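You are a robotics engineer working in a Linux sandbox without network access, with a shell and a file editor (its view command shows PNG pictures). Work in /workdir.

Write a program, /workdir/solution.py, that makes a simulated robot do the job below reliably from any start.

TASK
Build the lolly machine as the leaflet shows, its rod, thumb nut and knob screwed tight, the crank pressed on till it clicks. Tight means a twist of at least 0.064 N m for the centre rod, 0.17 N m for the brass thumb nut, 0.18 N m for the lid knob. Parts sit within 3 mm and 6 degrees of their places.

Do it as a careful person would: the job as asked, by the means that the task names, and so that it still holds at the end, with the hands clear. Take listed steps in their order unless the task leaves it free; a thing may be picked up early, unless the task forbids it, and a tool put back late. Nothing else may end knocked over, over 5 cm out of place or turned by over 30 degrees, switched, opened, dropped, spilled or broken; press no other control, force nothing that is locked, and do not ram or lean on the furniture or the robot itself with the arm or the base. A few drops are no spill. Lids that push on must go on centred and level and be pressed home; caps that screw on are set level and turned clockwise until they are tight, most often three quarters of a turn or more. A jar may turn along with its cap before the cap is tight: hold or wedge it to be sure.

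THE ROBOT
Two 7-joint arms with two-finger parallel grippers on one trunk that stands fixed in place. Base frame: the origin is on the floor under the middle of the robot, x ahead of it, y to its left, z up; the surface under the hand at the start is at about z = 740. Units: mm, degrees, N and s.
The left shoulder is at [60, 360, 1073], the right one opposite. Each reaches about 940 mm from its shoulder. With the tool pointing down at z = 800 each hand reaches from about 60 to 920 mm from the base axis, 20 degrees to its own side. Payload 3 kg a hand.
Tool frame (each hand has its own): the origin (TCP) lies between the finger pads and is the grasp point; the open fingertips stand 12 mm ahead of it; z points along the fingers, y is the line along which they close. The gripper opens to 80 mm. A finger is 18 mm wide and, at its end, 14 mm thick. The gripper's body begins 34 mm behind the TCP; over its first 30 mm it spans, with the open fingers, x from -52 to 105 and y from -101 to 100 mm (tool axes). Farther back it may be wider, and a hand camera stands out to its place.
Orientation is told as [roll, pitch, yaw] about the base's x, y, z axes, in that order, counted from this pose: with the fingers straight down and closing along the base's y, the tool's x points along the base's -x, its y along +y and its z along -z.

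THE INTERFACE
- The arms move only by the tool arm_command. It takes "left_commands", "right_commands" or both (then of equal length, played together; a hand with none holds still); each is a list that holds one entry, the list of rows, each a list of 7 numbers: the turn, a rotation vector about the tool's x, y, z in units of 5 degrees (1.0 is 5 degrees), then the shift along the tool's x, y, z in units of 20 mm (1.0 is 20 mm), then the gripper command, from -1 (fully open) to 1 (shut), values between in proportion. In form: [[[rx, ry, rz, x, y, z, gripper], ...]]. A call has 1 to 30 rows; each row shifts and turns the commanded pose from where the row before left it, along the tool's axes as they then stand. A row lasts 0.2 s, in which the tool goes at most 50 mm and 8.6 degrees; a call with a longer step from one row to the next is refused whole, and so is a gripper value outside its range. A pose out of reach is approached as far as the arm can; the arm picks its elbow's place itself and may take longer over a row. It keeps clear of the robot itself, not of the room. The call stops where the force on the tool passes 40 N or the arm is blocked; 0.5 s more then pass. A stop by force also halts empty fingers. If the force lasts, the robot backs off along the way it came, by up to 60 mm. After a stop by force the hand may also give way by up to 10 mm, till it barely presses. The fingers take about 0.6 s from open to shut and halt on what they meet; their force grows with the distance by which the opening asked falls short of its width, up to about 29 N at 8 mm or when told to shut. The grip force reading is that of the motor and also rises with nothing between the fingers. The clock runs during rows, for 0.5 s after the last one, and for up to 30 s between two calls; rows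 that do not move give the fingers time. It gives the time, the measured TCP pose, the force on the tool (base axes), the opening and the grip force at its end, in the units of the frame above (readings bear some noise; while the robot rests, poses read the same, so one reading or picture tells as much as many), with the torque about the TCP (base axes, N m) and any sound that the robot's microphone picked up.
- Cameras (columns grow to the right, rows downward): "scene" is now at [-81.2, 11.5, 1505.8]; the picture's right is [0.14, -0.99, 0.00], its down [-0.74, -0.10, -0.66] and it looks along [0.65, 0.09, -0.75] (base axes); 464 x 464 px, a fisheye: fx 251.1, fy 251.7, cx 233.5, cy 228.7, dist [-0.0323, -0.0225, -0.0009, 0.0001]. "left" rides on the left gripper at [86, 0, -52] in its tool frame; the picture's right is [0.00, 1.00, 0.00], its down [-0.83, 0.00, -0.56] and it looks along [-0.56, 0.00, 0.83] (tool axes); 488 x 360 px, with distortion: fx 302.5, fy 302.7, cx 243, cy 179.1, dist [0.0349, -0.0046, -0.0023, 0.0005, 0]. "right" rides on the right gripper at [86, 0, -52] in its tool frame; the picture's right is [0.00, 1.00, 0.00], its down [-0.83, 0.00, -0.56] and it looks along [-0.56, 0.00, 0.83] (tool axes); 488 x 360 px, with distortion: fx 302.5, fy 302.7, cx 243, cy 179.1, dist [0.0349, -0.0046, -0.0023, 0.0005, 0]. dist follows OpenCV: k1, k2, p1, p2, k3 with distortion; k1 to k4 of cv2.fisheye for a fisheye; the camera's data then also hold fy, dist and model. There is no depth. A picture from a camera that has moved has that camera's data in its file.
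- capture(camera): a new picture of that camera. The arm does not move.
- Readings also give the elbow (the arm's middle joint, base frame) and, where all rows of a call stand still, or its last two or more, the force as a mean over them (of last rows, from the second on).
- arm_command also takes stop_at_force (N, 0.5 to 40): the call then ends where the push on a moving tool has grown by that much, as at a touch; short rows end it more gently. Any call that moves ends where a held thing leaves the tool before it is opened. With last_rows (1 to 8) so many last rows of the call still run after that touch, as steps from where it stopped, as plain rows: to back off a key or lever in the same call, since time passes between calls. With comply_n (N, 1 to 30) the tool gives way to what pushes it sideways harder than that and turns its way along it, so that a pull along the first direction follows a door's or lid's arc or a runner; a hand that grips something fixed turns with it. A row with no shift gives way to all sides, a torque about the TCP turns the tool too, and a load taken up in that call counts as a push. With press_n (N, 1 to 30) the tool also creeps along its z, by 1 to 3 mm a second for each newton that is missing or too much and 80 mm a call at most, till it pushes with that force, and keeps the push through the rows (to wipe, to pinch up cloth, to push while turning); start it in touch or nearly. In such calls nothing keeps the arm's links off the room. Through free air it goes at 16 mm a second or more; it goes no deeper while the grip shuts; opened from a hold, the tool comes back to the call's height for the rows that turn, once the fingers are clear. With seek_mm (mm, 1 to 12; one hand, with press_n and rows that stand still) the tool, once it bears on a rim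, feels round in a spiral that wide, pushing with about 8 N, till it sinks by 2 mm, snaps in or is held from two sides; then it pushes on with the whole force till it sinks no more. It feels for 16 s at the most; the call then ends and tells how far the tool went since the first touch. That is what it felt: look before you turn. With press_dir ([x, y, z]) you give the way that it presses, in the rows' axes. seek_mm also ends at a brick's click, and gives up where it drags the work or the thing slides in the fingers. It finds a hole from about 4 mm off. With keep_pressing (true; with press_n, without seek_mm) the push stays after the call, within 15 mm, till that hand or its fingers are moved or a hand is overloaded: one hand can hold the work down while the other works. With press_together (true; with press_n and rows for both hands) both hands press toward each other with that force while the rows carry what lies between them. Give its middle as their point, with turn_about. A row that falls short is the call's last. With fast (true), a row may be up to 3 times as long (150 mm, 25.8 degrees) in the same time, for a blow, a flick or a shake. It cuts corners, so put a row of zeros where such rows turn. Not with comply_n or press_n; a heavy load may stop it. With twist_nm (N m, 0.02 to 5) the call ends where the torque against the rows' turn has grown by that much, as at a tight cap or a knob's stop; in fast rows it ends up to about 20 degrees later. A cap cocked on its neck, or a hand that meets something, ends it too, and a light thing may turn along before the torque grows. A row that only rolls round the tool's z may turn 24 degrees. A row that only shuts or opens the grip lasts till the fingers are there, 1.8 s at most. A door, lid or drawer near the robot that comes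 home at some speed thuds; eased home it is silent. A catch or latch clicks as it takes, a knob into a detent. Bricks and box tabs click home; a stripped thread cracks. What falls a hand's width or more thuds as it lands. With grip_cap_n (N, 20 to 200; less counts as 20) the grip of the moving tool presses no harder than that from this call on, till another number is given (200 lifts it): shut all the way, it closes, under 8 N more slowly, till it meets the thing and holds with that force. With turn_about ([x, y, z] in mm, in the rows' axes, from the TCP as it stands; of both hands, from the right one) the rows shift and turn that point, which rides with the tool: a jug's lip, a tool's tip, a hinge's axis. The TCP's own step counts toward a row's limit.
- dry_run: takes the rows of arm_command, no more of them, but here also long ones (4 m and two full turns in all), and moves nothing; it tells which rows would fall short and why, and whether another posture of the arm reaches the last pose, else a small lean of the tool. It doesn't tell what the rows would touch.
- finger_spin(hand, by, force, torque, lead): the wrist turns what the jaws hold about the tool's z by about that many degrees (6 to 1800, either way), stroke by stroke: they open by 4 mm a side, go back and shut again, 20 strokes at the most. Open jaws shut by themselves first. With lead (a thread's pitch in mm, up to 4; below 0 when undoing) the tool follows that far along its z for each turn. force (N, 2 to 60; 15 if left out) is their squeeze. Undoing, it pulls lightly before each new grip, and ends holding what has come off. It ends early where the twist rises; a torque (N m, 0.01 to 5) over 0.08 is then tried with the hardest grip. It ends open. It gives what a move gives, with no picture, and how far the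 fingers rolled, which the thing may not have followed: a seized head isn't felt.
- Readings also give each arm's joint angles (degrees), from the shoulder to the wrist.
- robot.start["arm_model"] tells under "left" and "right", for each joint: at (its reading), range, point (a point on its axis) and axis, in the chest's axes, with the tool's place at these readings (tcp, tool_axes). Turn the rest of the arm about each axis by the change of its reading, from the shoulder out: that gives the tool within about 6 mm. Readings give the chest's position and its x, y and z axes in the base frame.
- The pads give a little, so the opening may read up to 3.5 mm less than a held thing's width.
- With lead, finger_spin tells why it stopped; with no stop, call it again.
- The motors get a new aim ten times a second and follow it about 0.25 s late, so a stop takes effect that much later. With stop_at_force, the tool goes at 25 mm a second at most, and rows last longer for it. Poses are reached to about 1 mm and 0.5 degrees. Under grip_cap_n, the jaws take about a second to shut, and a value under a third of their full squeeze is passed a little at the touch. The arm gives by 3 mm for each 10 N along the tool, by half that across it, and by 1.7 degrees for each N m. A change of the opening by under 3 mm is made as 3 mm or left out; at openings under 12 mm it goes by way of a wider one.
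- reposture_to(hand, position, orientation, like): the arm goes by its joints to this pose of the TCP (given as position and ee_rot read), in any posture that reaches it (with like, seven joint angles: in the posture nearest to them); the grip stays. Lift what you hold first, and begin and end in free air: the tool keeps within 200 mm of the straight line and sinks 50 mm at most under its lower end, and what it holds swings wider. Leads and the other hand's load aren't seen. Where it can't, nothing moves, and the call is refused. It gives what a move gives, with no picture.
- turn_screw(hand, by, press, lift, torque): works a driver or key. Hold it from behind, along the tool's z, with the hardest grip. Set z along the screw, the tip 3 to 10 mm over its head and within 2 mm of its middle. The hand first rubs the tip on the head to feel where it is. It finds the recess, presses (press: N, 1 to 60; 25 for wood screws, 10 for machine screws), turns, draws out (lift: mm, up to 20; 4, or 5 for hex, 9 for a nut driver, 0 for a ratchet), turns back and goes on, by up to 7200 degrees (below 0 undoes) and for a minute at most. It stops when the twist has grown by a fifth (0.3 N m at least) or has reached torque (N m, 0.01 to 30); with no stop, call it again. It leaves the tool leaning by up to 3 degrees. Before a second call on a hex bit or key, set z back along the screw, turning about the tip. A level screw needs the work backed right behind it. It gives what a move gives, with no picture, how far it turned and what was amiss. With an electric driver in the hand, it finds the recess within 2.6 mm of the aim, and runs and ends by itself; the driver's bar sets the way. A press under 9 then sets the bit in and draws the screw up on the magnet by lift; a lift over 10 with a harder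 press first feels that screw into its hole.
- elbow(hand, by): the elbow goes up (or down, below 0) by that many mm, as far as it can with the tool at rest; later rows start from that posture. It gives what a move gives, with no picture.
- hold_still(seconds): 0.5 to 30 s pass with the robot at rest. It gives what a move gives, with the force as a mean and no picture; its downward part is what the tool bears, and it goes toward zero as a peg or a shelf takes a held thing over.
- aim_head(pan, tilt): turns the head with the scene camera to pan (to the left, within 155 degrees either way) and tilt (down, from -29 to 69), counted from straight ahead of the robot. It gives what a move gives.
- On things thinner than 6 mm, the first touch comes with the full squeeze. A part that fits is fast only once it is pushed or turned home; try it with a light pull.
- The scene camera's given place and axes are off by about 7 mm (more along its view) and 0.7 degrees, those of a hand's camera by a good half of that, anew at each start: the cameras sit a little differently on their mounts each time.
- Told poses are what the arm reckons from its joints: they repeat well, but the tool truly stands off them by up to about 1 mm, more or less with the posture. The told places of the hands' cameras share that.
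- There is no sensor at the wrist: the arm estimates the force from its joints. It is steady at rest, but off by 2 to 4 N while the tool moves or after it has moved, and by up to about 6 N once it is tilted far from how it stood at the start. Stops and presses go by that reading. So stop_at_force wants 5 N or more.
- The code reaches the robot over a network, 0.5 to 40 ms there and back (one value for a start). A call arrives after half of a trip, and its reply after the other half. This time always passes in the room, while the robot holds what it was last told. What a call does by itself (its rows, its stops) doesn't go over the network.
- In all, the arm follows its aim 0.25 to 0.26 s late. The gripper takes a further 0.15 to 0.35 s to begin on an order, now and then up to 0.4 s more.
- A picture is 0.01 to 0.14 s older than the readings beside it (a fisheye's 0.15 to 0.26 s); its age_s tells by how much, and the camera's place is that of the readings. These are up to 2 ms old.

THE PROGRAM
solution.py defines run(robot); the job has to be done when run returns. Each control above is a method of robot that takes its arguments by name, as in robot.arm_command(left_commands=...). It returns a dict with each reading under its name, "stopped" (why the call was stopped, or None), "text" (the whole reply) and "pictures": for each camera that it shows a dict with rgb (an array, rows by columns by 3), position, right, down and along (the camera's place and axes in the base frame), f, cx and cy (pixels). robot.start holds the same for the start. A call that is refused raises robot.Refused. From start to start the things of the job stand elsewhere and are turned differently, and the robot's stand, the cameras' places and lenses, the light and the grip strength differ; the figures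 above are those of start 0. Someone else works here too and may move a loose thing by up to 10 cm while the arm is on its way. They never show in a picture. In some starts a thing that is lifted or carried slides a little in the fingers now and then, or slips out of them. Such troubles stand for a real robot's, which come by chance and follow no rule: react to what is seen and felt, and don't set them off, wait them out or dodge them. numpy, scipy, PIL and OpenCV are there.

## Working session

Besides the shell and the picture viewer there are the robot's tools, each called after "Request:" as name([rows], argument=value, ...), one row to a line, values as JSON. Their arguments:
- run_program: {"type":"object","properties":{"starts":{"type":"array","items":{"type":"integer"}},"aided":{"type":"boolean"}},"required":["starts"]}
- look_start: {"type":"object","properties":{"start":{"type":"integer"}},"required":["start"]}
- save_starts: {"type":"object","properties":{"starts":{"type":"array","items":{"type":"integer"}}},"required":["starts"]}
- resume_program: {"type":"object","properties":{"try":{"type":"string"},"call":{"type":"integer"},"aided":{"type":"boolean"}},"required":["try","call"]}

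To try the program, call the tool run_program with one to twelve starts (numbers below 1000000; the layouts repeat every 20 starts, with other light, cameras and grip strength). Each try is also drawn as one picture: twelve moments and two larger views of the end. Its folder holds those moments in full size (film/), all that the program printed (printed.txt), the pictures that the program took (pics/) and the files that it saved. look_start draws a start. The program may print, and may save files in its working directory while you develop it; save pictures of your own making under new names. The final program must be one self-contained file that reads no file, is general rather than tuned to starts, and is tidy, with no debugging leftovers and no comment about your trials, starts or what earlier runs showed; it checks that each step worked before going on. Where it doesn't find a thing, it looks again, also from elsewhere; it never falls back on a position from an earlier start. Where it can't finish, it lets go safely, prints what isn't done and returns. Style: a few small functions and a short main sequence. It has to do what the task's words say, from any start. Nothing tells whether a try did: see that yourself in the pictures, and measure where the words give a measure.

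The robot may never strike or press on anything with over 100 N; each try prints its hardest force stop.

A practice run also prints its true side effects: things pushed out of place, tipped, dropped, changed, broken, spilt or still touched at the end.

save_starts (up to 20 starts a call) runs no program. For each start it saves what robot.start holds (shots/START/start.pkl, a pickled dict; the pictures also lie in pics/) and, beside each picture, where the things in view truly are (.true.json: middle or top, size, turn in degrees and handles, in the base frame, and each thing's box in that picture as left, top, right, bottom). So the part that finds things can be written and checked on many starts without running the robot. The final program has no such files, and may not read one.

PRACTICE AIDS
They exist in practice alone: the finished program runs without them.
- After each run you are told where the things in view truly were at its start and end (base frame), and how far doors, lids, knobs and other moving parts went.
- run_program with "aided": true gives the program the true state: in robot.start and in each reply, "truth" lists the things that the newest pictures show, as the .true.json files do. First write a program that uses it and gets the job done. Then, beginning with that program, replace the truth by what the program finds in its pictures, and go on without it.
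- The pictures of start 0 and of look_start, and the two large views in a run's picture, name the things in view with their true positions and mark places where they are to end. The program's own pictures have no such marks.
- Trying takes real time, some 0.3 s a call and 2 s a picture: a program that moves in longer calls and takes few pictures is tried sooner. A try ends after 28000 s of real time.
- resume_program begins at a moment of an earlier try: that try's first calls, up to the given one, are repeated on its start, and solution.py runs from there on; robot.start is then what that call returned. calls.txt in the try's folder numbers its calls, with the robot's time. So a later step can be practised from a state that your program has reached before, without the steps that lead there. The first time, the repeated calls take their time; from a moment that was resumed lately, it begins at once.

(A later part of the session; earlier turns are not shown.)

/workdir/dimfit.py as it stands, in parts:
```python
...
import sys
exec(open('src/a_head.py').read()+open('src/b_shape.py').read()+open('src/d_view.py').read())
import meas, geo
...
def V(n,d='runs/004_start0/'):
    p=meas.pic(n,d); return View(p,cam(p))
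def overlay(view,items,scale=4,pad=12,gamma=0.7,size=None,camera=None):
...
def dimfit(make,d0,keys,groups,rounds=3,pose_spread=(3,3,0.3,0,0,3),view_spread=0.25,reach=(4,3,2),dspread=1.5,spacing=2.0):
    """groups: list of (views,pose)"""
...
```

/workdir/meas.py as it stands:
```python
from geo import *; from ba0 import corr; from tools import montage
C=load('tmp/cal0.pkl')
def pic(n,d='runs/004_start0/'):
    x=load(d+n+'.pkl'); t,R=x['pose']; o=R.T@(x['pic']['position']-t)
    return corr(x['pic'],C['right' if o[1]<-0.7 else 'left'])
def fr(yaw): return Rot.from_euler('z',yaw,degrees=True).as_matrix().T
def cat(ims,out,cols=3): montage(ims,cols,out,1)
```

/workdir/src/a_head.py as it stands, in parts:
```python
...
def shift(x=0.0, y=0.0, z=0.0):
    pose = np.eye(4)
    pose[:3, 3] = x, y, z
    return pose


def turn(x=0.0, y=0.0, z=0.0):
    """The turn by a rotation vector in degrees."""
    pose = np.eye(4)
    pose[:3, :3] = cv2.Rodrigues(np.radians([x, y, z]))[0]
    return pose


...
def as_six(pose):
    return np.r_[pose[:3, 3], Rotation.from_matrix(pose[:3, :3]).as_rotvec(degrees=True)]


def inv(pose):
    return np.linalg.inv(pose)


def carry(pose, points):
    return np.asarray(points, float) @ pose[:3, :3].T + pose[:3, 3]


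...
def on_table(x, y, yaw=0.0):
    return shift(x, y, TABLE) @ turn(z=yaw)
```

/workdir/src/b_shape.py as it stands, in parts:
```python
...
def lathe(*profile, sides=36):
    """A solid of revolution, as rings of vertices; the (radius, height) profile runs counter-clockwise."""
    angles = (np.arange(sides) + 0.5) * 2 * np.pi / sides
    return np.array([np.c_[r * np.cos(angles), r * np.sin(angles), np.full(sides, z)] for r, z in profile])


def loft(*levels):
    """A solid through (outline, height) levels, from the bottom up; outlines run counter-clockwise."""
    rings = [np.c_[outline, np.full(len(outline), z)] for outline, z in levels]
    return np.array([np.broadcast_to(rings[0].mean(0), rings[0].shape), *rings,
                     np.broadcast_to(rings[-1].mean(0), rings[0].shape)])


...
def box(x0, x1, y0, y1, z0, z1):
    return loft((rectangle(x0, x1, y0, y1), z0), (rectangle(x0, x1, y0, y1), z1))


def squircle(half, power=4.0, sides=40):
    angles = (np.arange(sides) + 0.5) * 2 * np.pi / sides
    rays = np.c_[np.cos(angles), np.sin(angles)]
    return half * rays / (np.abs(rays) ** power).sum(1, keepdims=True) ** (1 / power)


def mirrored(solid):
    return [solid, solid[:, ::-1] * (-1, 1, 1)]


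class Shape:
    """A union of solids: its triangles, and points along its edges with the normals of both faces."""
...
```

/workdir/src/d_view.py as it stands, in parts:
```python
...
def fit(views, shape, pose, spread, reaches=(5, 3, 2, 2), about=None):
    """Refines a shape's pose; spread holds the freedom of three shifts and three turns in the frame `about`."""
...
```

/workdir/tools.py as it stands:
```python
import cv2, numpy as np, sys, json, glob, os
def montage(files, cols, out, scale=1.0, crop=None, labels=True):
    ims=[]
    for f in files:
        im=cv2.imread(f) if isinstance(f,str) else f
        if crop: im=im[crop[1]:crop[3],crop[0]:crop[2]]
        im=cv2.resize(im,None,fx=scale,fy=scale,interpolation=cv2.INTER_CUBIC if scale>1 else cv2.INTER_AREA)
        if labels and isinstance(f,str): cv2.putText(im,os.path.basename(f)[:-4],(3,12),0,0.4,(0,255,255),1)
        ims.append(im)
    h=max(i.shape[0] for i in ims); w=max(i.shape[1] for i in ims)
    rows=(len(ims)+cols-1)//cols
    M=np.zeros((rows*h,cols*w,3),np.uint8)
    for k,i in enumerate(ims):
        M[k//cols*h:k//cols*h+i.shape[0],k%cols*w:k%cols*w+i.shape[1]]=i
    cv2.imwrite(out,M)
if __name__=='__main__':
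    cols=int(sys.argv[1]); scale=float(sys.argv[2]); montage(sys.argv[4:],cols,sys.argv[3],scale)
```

View /workdir/tmp/m.png

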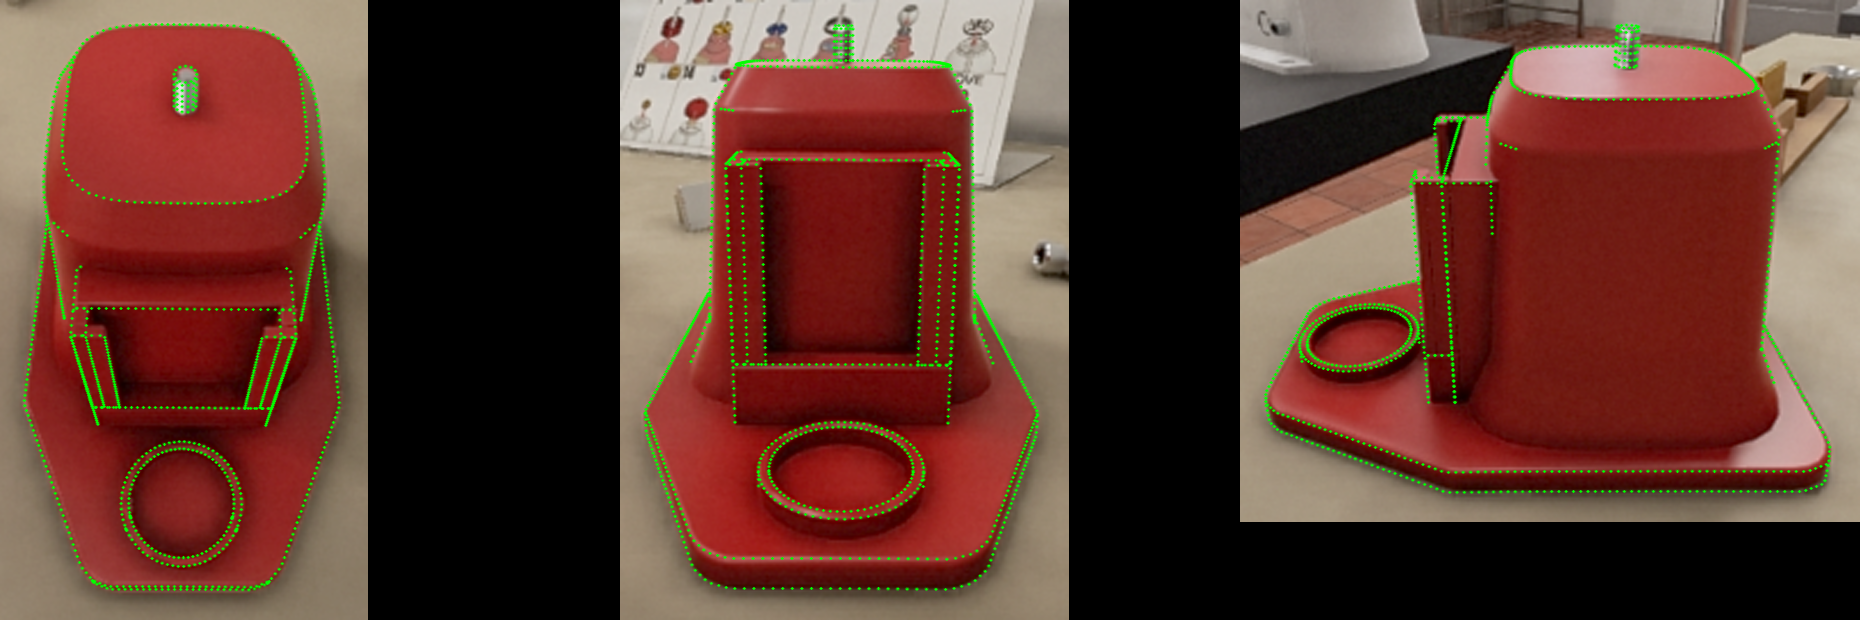

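```bash
cd /workdir
python3 - <<'E'
s=open('src/b_shape.py').read()
s=s.replace('''    return np.array([np.broadcast_to(rings[0].mean(0), rings[0].shape), *rings,
                     np.broadcast_to(rings[-1].mean(0), rings[0].shape)])''','''    bottom, top = (np.broadcast_to(0.8 * ring[0] + 0.2 * ring.mean(0), ring.shape) for ring in (rings[0], rings[-1]))
    return np.array([bottom, *rings, top])''')
open('src/b_shape.py','w').write(s)
E
cat > mk.py <<'E'
from dimfit import *
def body(top,th,sz,sh,lz,lh,fh,bz,bw,by,my,fy,fw,ft,fx,sx,rx,y0,y1,y2,sf,ry,ro,ri,rz,sr,st):
    foot=np.array([(-fw+7,fy),(fw-7,fy),(fw-2,fy+1.8),(fw+2,fy+6),(bw,my),(bw,by-10),(bw-3,by-3),(bw-10,by),(-bw+10,by),(-bw+3,by-3),(-bw,by-10),(-bw,my),(-fw-2,fy+6),(-fw+2,fy+1.8)])
    rail=np.array([(fx,y2),(fx,y0),(sx,y0),(sx,y1),(rx,y1),(rx,y2)])
    return [loft((foot,0),(foot,bz)),loft((squircle(fh),bz),(squircle(lh),lz),(squircle(sh),sz),(squircle(th),top)),
      box(-fx,fx,y0,-38,bz,ft),box(-fx,fx,y2,y0,bz,sf),*mirrored(loft((rail,sf),(rail,ft))),
      carry(shift(0,ry),lathe((ri,bz),(ro,bz),(ro,rz),(ri,rz),(ri,bz))),lathe((sr,top),(sr,st),(0,st),sides=16)]
def ring(*p,**k): return lathe(*p,p[0],**k)
FWD=turn(x=90)
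M={
'body':(body,dict(top=105,th=33,sz=92,sh=40,lz=24,lh=44,fh=51,bz=8,bw=57.5,by=58,my=-51,fy=-112,fw=30,ft=82,fx=30,sx=25.7,rx=21,y0=-51,y1=-56.5,y2=-59.3,sf=26,ry=-86,ro=19.8,ri=17.3,rz=13,sr=3,st=117),on_table(476,20,-58)@shift(0,27)),
'dish':(lambda r0,r1,z1,r2,h,w,fz:[lathe((0,0),(r0,0),(r1,z1),(r2,h),(r2-w,h),(r1-w,z1),(r0-w,fz),(0,fz))],dict(r0=16.5,r1=17,z1=8,r2=21,h=18,w=1.5,fz=2),on_table(497,468)),
'bowl':(lambda r,h,ri,fz,hr:[ring((hr,0),(r,0),(r,h),(ri,h),(ri,fz),(hr,fz))],dict(r=32.5,h=33,ri=29,fz=3,hr=6.5),on_table(622,395)),
'rotor':(lambda r,d,hub,h,hr:[ring((hr,0),(r,0),(r,d),(hub,d),(hub,h),(hr,h))],dict(r=27.5,d=10,hub=11,h=20,hr=6.5),on_table(748,-17)),
'guard':(lambda r,d,hub,h,hr:[ring((hr,0),(r,0),(r,d),(hub,d),(hub,h),(hr,h))],dict(r=27.5,d=3,hub=11,h=17,hr=6.5),on_table(701,242)),
'seat':(lambda r,h,sp,sz,ri,st,rh:[ring((rh,0),(sp,0),(sp,sz),(r,sz),(r,h),(ri,h),(ri,st),(rh,st))],dict(r=34,h=16,sp=28.5,sz=6,ri=31,st=10,rh=25),on_table(387,-187)),
'plate':(lambda r,z0,z1,sp,hub,h,hr:[ring((hr,0),(sp,0),(sp,z0),(r,z0),(r,z1),(hub,z1),(hub,h),(hr,h))],dict(r=30,z0=5,z1=8,sp=26,hub=11,h=17,hr=4.5),on_table(617,-169)),
'lid':(lambda r,z0,z1,z2,z3,h,hr:[ring((hr,0),(r,0),(r,z0),(31,z1),(25,z2),(15,z3),(hr,h))],dict(r=34,z0=14,z1=21,z2=26,z3=30,h=32,hr=5),on_table(372,-322)),
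'nut':(lambda r,h,hr:[ring((hr,0),(r,0),(r,h),(hr,h))],dict(r=12,h=14,hr=4),on_table(664,-86)),
'knob':(lambda r,z0,z1,rt,h,rb:[lathe((0,0),(rb,0),(rb,z0),(r,z0),(r,z1),(rt,h),(0,h))],dict(r=14,z0=6,z1=19,rt=12,h=21,rb=10),on_table(543,-134)),
'globe':(lambda R,zc,rn,ri,h:[lathe((rn,0),*[(R*np.cos(a),zc+R*np.sin(a)) for a in np.linspace(-1,1,13)*np.arccos(rn/R)],(rn,h),(ri,h),(ri,h-9))],dict(R=50,zc=50,rn=30,ri=27,h=100),on_table(507,-395)),
'chute':(lambda w,t,h,hw,hd,z0,z1,wt:[box(-w,w,-t,t,0,h),box(-hw,hw,-hd,-t,z1-2,z1),*mirrored(box(hw-wt,hw,-hd,-t,z0,z1-2))],dict(w=25,t=2,h=28,hw=14,hd=20,z0=5,z1=23,wt=3),shift(622,211,752)@turn(z=173)@turn(x=16)@shift(0,9,-14)),
'coin':(lambda w,t,h,bz,br,bl,sr,sl:[box(-w,w,-t,t,0,h),carry(shift(0,0,bz)@FWD,lathe((br,t),(br,bl),(sr,bl),(sr,sl),(0,sl)))],dict(w=25,t=2,h=46,bz=19,br=13,bl=14,sr=3,sl=22),shift(475,291,770.5)@turn(z=-92)@turn(x=2)@shift(0,10,-23)),
'crank':(lambda w,t,hl,hr,L,br:[box(-w,w,-L,-hl,-t,t),carry(FWD,lathe((br,hl),(br,0),(hr,0),(hr,hl)))],dict(w=20,t=5,hl=11,hr=8,L=22,br=3.3),shift(641,-6,748)@turn(z=41)@turn(x=14)@shift(0,11,0)),
'rod':(lambda r,s,rt,h:[lathe((0,0),(r,0),(r,s),(rt,s),(rt,h),(0,h),sides=24)],dict(r=6,s=126,rt=4,h=184),shift(480,205,746)),
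}
E
cat > tmp/f2.py <<'E'
from mk import *; import glob,os
ims=[]
for n,(f,d0,pose) in M.items():
    names=[os.path.basename(x)[:-4] for x in sorted(glob.glob(f'runs/004_start0/{n}*.pkl'))]
    if n=='rod': names+=['body_15_32']
    views=[V(x) for x in names]
    ps={'body':(3,3,.05,0,0,3),'chute':(3,3,1,2,0,3),'coin':(3,3,1,2,0,3),'crank':(3,3,1,2,0,3)}.get(n,(3,3,.05,0,0,0))
    print(n); pose,_=fit(views,Shape(*f(**d0)),pose,ps)
    d,(p,)=dimfit(f,d0,list(d0),[(views,pose)],pose_spread=ps,dspread=0.8,reach=(3,2,2),spacing=1.5)
    S=Shape(*f(**d))
    if n!='body': ims.append(overlay(views[0],[(S,p)],size=330,pad=6))
montage(ims,5,'tmp/m.png')
E
python3 tmp/f2.py
```

```text
body
{'top': 104.86, 'th': 32.98, 'sz': 92.81, 'sh': 39.75, 'lz': 24.47, 'lh': 43.12, 'fh': 51.16, 'bz': 7.67, 'bw': 57.01, 'by': 57.4, 'my': -50.52, 'fy': -110.6, 'fw': 30.31, 'ft': 81.6, 'fx': 29.69, 'sx': 25.78, 'rx': 20.99, 'y0': -50.02, 'y1': -56.36, 'y2': -59.13, 'sf': 26.48, 'ry': -86.29, 'ro': 19.77, 'ri': 17.31, 'rz': 13.37, 'sr': 2.78, 'st': 116.1}
  shares [0.71 0.53 0.79 0.65 0.69 0.72 0.61] pose [array([498.99,  33.36, 739.91,   0.  ,   0.  , -58.3 ])] vshift 0.2
dish
{'r0': 15.91, 'r1': 16.51, 'z1': 8.84, 'r2': 21.08, 'h': 17.49, 'w': 1.22, 'fz': 1.87}
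  shares [0.51 0.61 0.68] pose [array([496.22, 468.47, 739.98,   0.  ,   0.  ,   0.  ])] vshift 0.04
bowl
{'r': 32.44, 'h': 32.26, 'ri': 28.95, 'fz': 4.05, 'hr': 6.64}
  shares [0.62 0.67 0.68] pose [array([621.98, 395.24, 739.96,   0.  ,   0.  ,   0.  ])] vshift 0.07
rotor
{'r': 27.4, 'd': 9.98, 'hub': 10.86, 'h': 19.95, 'hr': 6.64}
  shares [0.69 0.86 0.81] pose [array([748.62, -16.91, 740.02,   0.  ,   0.  ,   0.  ])] vshift 0.09
guard
{'r': 27.43, 'd': 2.55, 'hub': 10.94, 'h': 16.67, 'hr': 6.63}
  shares [0.76 0.82 0.88] pose [array([701.04, 241.67, 740.02,   0.  ,   0.  ,   0.  ])] vshift 0.02
seat
{'r': 33.92, 'h': 15.37, 'sp': 28.56, 'sz': 5.43, 'ri': 30.68, 'st': 9.19, 'rh': 25.35}
  shares [0.55 0.51 0.68] pose [array([ 386.9 , -187.38,  739.99,    0.  ,    0.  ,    0.  ])] vshift 0.11
plate
{'r': 29.86, 'z0': 6.36, 'z1': 8.9, 'sp': 25.21, 'hub': 10.92, 'h': 16.81, 'hr': 4.8}
  shares [0.73 0.9  0.75] pose [array([ 616.84, -169.78,  740.02,    0.  ,    0.  ,    0.  ])] vshift 0.07
lid
{'r': 33.96, 'z0': 11.19, 'z1': 21.25, 'z2': 26.13, 'z3': 30.0, 'h': 32.43, 'hr': 4.82}
  shares [0.69 0.59 0.46] pose [array([ 371.96, -322.87,  739.98,    0.  ,    0.  ,    0.  ])] vshift 0.07
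nut
{'r': 11.49, 'h': 14.59, 'hr': 4.27}
  shares [0.48 0.72 0.81] pose [array([663.6 , -85.96, 740.  ,   0.  ,   0.  ,   0.  ])] vshift 0.02
knob
{'r': 13.77, 'z0': 6.1, 'z1': 18.85, 'rt': 11.81, 'h': 20.9, 'rb': 9.53}
  shares [0.65 0.73 0.96] pose [array([ 542.91, -134.56,  739.99,    0.  ,    0.  ,    0.  ])] vshift 0.03
globe
{'R': 49.9, 'zc': 49.93, 'rn': 29.94, 'ri': 27.11, 'h': 99.89}
  shares [0.63 0.53 0.31] pose [array([ 506.65, -395.93,  739.96,    0.  ,    0.  ,    0.  ])] vshift 0.03
chute
{'w': 24.42, 't': 1.92, 'h': 28.22, 'hw': 13.84, 'hd': 19.65, 'z0': 5.36, 'z1': 23.5, 'wt': 2.91}
  shares [0.71 0.52 0.53 0.65] pose [array([620.63, 198.73, 740.86,   1.58,  24.28, 171.8 ])] vshift 0.03
coin
{'w': 24.85, 't': 2.18, 'h': 46.17, 'bz': 19.04, 'br': 13.15, 'bl': 14.47, 'sr': 3.63, 'sl': 22.05}
  shares [0.5  0.55 0.57 0.46] pose [array([487.02, 290.47, 746.94,   3.21,  -3.33, -91.67])] vshift 0.04
crank
{'w': 19.34, 't': 4.8, 'hl': 10.95, 'hr': 7.06, 'L': 21.36, 'br': 2.69}
  shares [0.44 0.59 0.73] pose [array([633.62,   2.07, 749.09,  12.98,   4.91,  40.43])] vshift 0.01
rod
{'r': 5.91, 's': 126.0, 'rt': 3.55, 'h': 184.32}
  shares [0.72 0.74 0.48] pose [array([480.08, 205.71, 746.  ,   0.  ,   0.  ,   0.  ])] vshift 0.02
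```

View /workdir/tmp/m.png

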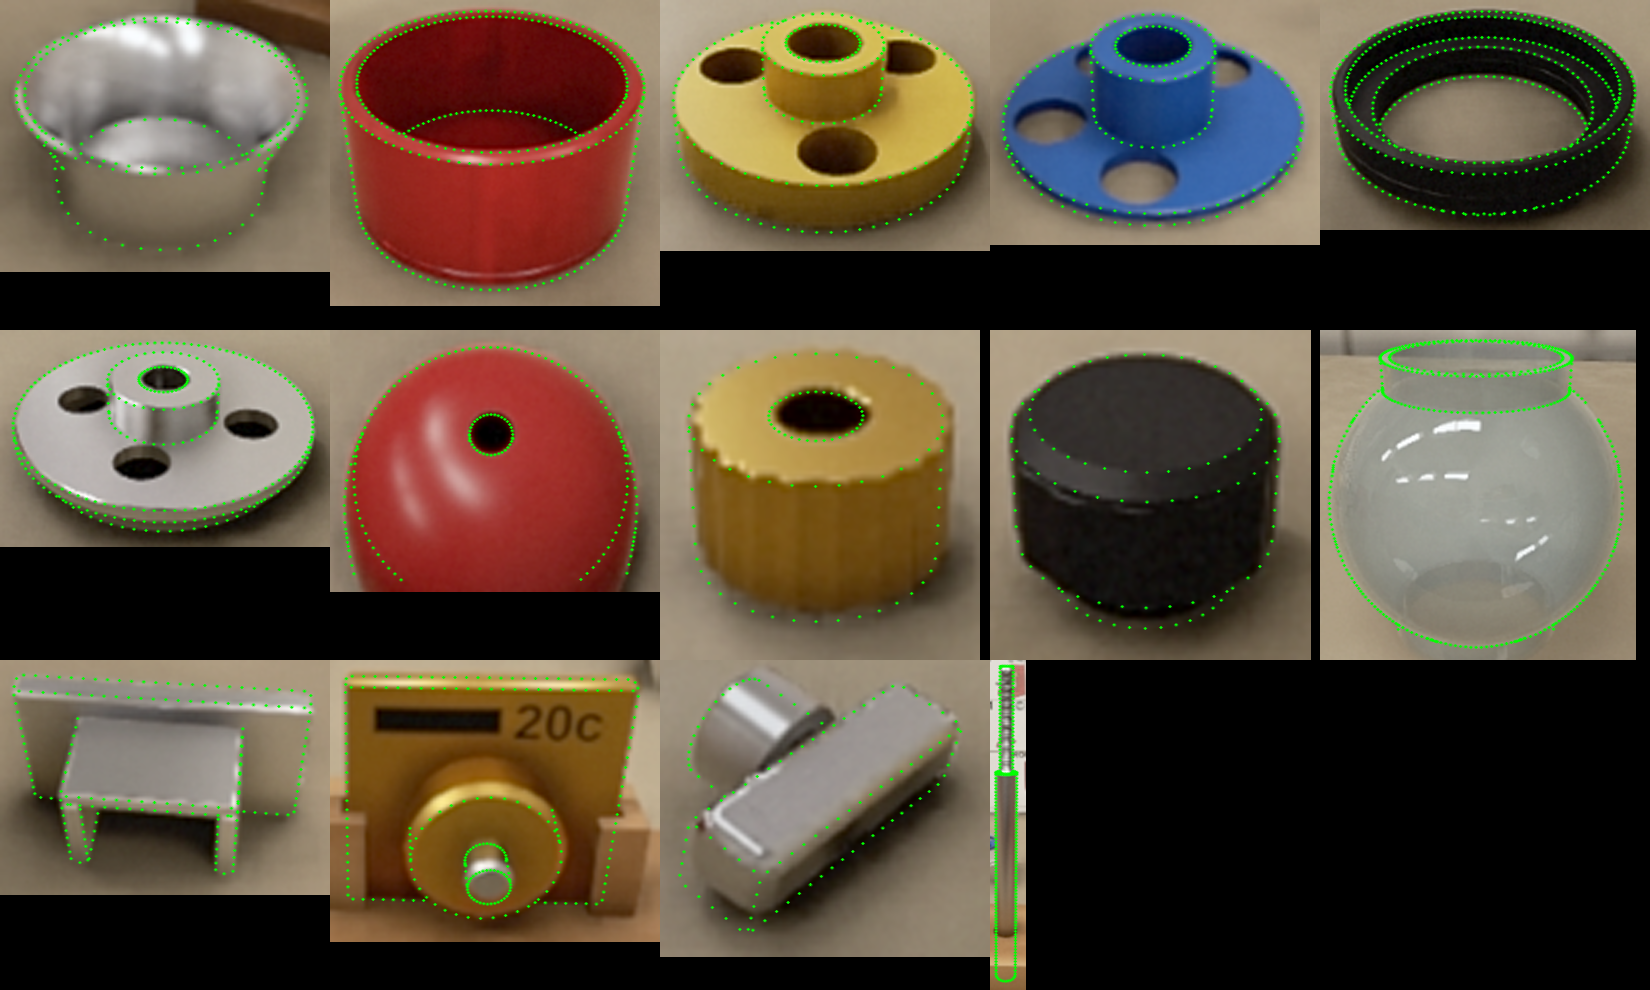

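```bash
cd /workdir; cat > src/c_parts.py <<'E'
# ---------------------------------------------------------------- the kit
# Each part has its own frame as it sits in the machine: z up from its underside, the front toward -y.

def ring(*profile):
    return lathe(*profile, profile[0])


def forward(solid, height=0.0):
    """Lays a solid of revolution so that its axis points to the front."""
    return carry(shift(z=height) @ turn(x=90), solid)


def body_solids():
    half = [(23, -111), (28, -109), (32.3, -105), (57.3, -50.5), (57.3, 47.5), (54.3, 54.5), (47.3, 57.5)]
    foot = np.array(half + [(-x, y) for x, y in half[::-1]])
    rail = np.array([(29.8, -59.2), (29.8, -50.5), (25.8, -50.5), (25.8, -56.3), (21, -56.3), (21, -59.2)])
    return [loft((foot, 0), (foot, 7.7)),
            loft((squircle(51), 7.7), (squircle(43.2), 24.5), (squircle(39.8), 93), (squircle(33), 105)),
            box(-29.8, 29.8, -50.5, -38, 7.7, 81.8), box(-29.8, 29.8, -59.2, -50.5, 7.7, 26.5),
            *mirrored(loft((rail, 26.5), (rail, 81.8))),
            carry(shift(y=-86.3), ring((17.3, 7.7), (19.8, 7.7), (19.8, 13.4), (17.3, 13.4))),
            lathe((2.9, 105), (2.9, 116.4), (0, 116.4), sides=16)]


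def globe_profile():
    angles = np.linspace(-1, 1, 13) * np.arccos(0.6)
    return [(30, 0), *zip(50 * np.cos(angles), 50 + 50 * np.sin(angles)), (30, 100), (27.1, 100), (27.1, 91)]


SHAPES = {
    'body': Shape(*body_solids()),
    'dish': Shape(lathe((0, 0), (16, 0), (16.5, 8.8), (21, 17.6), (19.8, 17.6), (15.3, 8.8), (14.7, 1.9), (0, 1.9))),
    'chute': Shape(box(-24.8, 24.8, -2, 2, 0, 28), box(-13.9, 13.9, -19.7, -2, 21.5, 23.5),
                   *mirrored(box(11, 13.9, -19.7, -2, 5.3, 21.5))),
    'coin': Shape(box(-24.9, 24.9, -2, 2, 0, 46), forward(lathe((13, 2), (13, 14.3), (3.6, 14.3), (3.6, 22), (0, 22)), 19)),
    'crank': Shape(box(-19.7, 19.7, -21.7, -10.2, -4.8, 4.8), forward(lathe((3.6, 10), (3.6, 0), (8, 0), (8, 10), (0, 10)))),
    'rod': Shape(lathe((0, 0), (6, 0), (6, 126), (3.7, 126), (3.7, 184), (0, 184), sides=20)),
    'bowl': Shape(ring((6.6, 0), (32.4, 0), (32.4, 32.5), (29, 32.5), (29, 4), (6.6, 4))),
    'rotor': Shape(ring((6.6, 0), (27.4, 0), (27.4, 10), (10.9, 10), (10.9, 20), (6.6, 20))),
    'guard': Shape(ring((6.6, 0), (27.4, 0), (27.4, 2.6), (10.9, 2.6), (10.9, 16.8), (6.6, 16.8))),
    'seat': Shape(ring((25.3, 0), (28.5, 0), (28.5, 5.5), (34, 5.5), (34, 15.5), (30.7, 15.5), (30.7, 9.2), (25.3, 9.2))),
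    'globe': Shape(lathe(*globe_profile())),
    'plate': Shape(ring((4.8, 0), (25.5, 0), (25.5, 6.2), (29.9, 6.2), (29.9, 8.9), (10.9, 8.9), (10.9, 16.9), (4.8, 16.9))),
    'nut': Shape(ring((4.2, 0), (11.7, 0), (11.7, 14.2), (4.2, 14.2))),
    'lid': Shape(ring((4.8, 0), (34, 0), (34, 11), (33.2, 16.5), (31, 21.3), (25, 26.2), (15, 30.1), (4.8, 32.2))),
    'knob': Shape(lathe((0, 0), (9.6, 0), (9.6, 6), (13.9, 6), (13.9, 18.9), (11.8, 21), (0, 21))),
}


E
cat > dev/e4.py <<'E'
import pickle,time
DOWN=np.diag([-1.,1,-1,1])
def tool(x,y,z,yaw=0,pitch=0): return shift(x,y,z)@turn(z=yaw)@turn(y=pitch)@DOWN
def told(rep,h):
    T=shift(*rep[h+'_position']); T[:3,:3]=Rotation.from_euler('xyz',rep[h+'_ee_rot'],degrees=True).as_matrix(); return T@DOWN
def rows(a,b,n,g):
    rv=as_six(inv(a)@b)[3:]/n; d=(b[:3,3]-a[:3,3])/n; out=[]; R=a[:3,:3]
    for i in range(n):
        out.append([float(v) for v in (*rv/5,*(R.T@d)/20,g)]); R=R@turn(*rv)[:3,:3]
    return out
def run(robot):
    np.set_printoptions(suppress=True,precision=2,linewidth=200)
    H=('left','right'); aim={h:told(robot.start,h) for h in H}; data=[]; J=[]
    def go(L,R,g=-1):
        t=dict(left=L,right=R)
        n=int(max(max(np.linalg.norm(s[:3])/48,np.linalg.norm(s[3:])/8.4) for s in [as_six(inv(aim[h])@t[h]) for h in H]))+1
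        rep=robot.arm_command(**{h+'_commands':[rows(aim[h],t[h],n,g)] for h in H}); aim.update(t)
        e=[as_six(inv(aim['left'])@told(rep,'left'))]
        rep=robot.hold_still(seconds=0.5); e.append(as_six(inv(aim['left'])@told(rep,'left')))
        J.append(e)
        return rep
    def cap():
        for h in H:
            rep=robot.capture(camera=h); data.append(dict(hand=h,pic=rep['pictures'][h],tool=told(rep,h),truth=rep.get('truth'),width=rep[h+'_width'],q=rep[h+'_joint angles']))
    go(*[tool(*aim[h][:2,3],1080) for h in H])
    for x,yl,yr in [(620,400,-130),(620,130,-400),(400,130,-400),(400,400,-130)]:
        go(tool(x,yl,1080,0,15),tool(x,yr,1080,0,15)); cap()
    go(aim['left'],aim['right'],0.3); robot.hold_still(seconds=0.5); cap()
    pickle.dump(dict(data=data,J=J,start={k:v for k,v in robot.start.items() if k!='pictures'}),open('survey.pkl','wb'))
E
cat src/a_head.py dev/e4.py > solution.py
```

```text
(no output)
```

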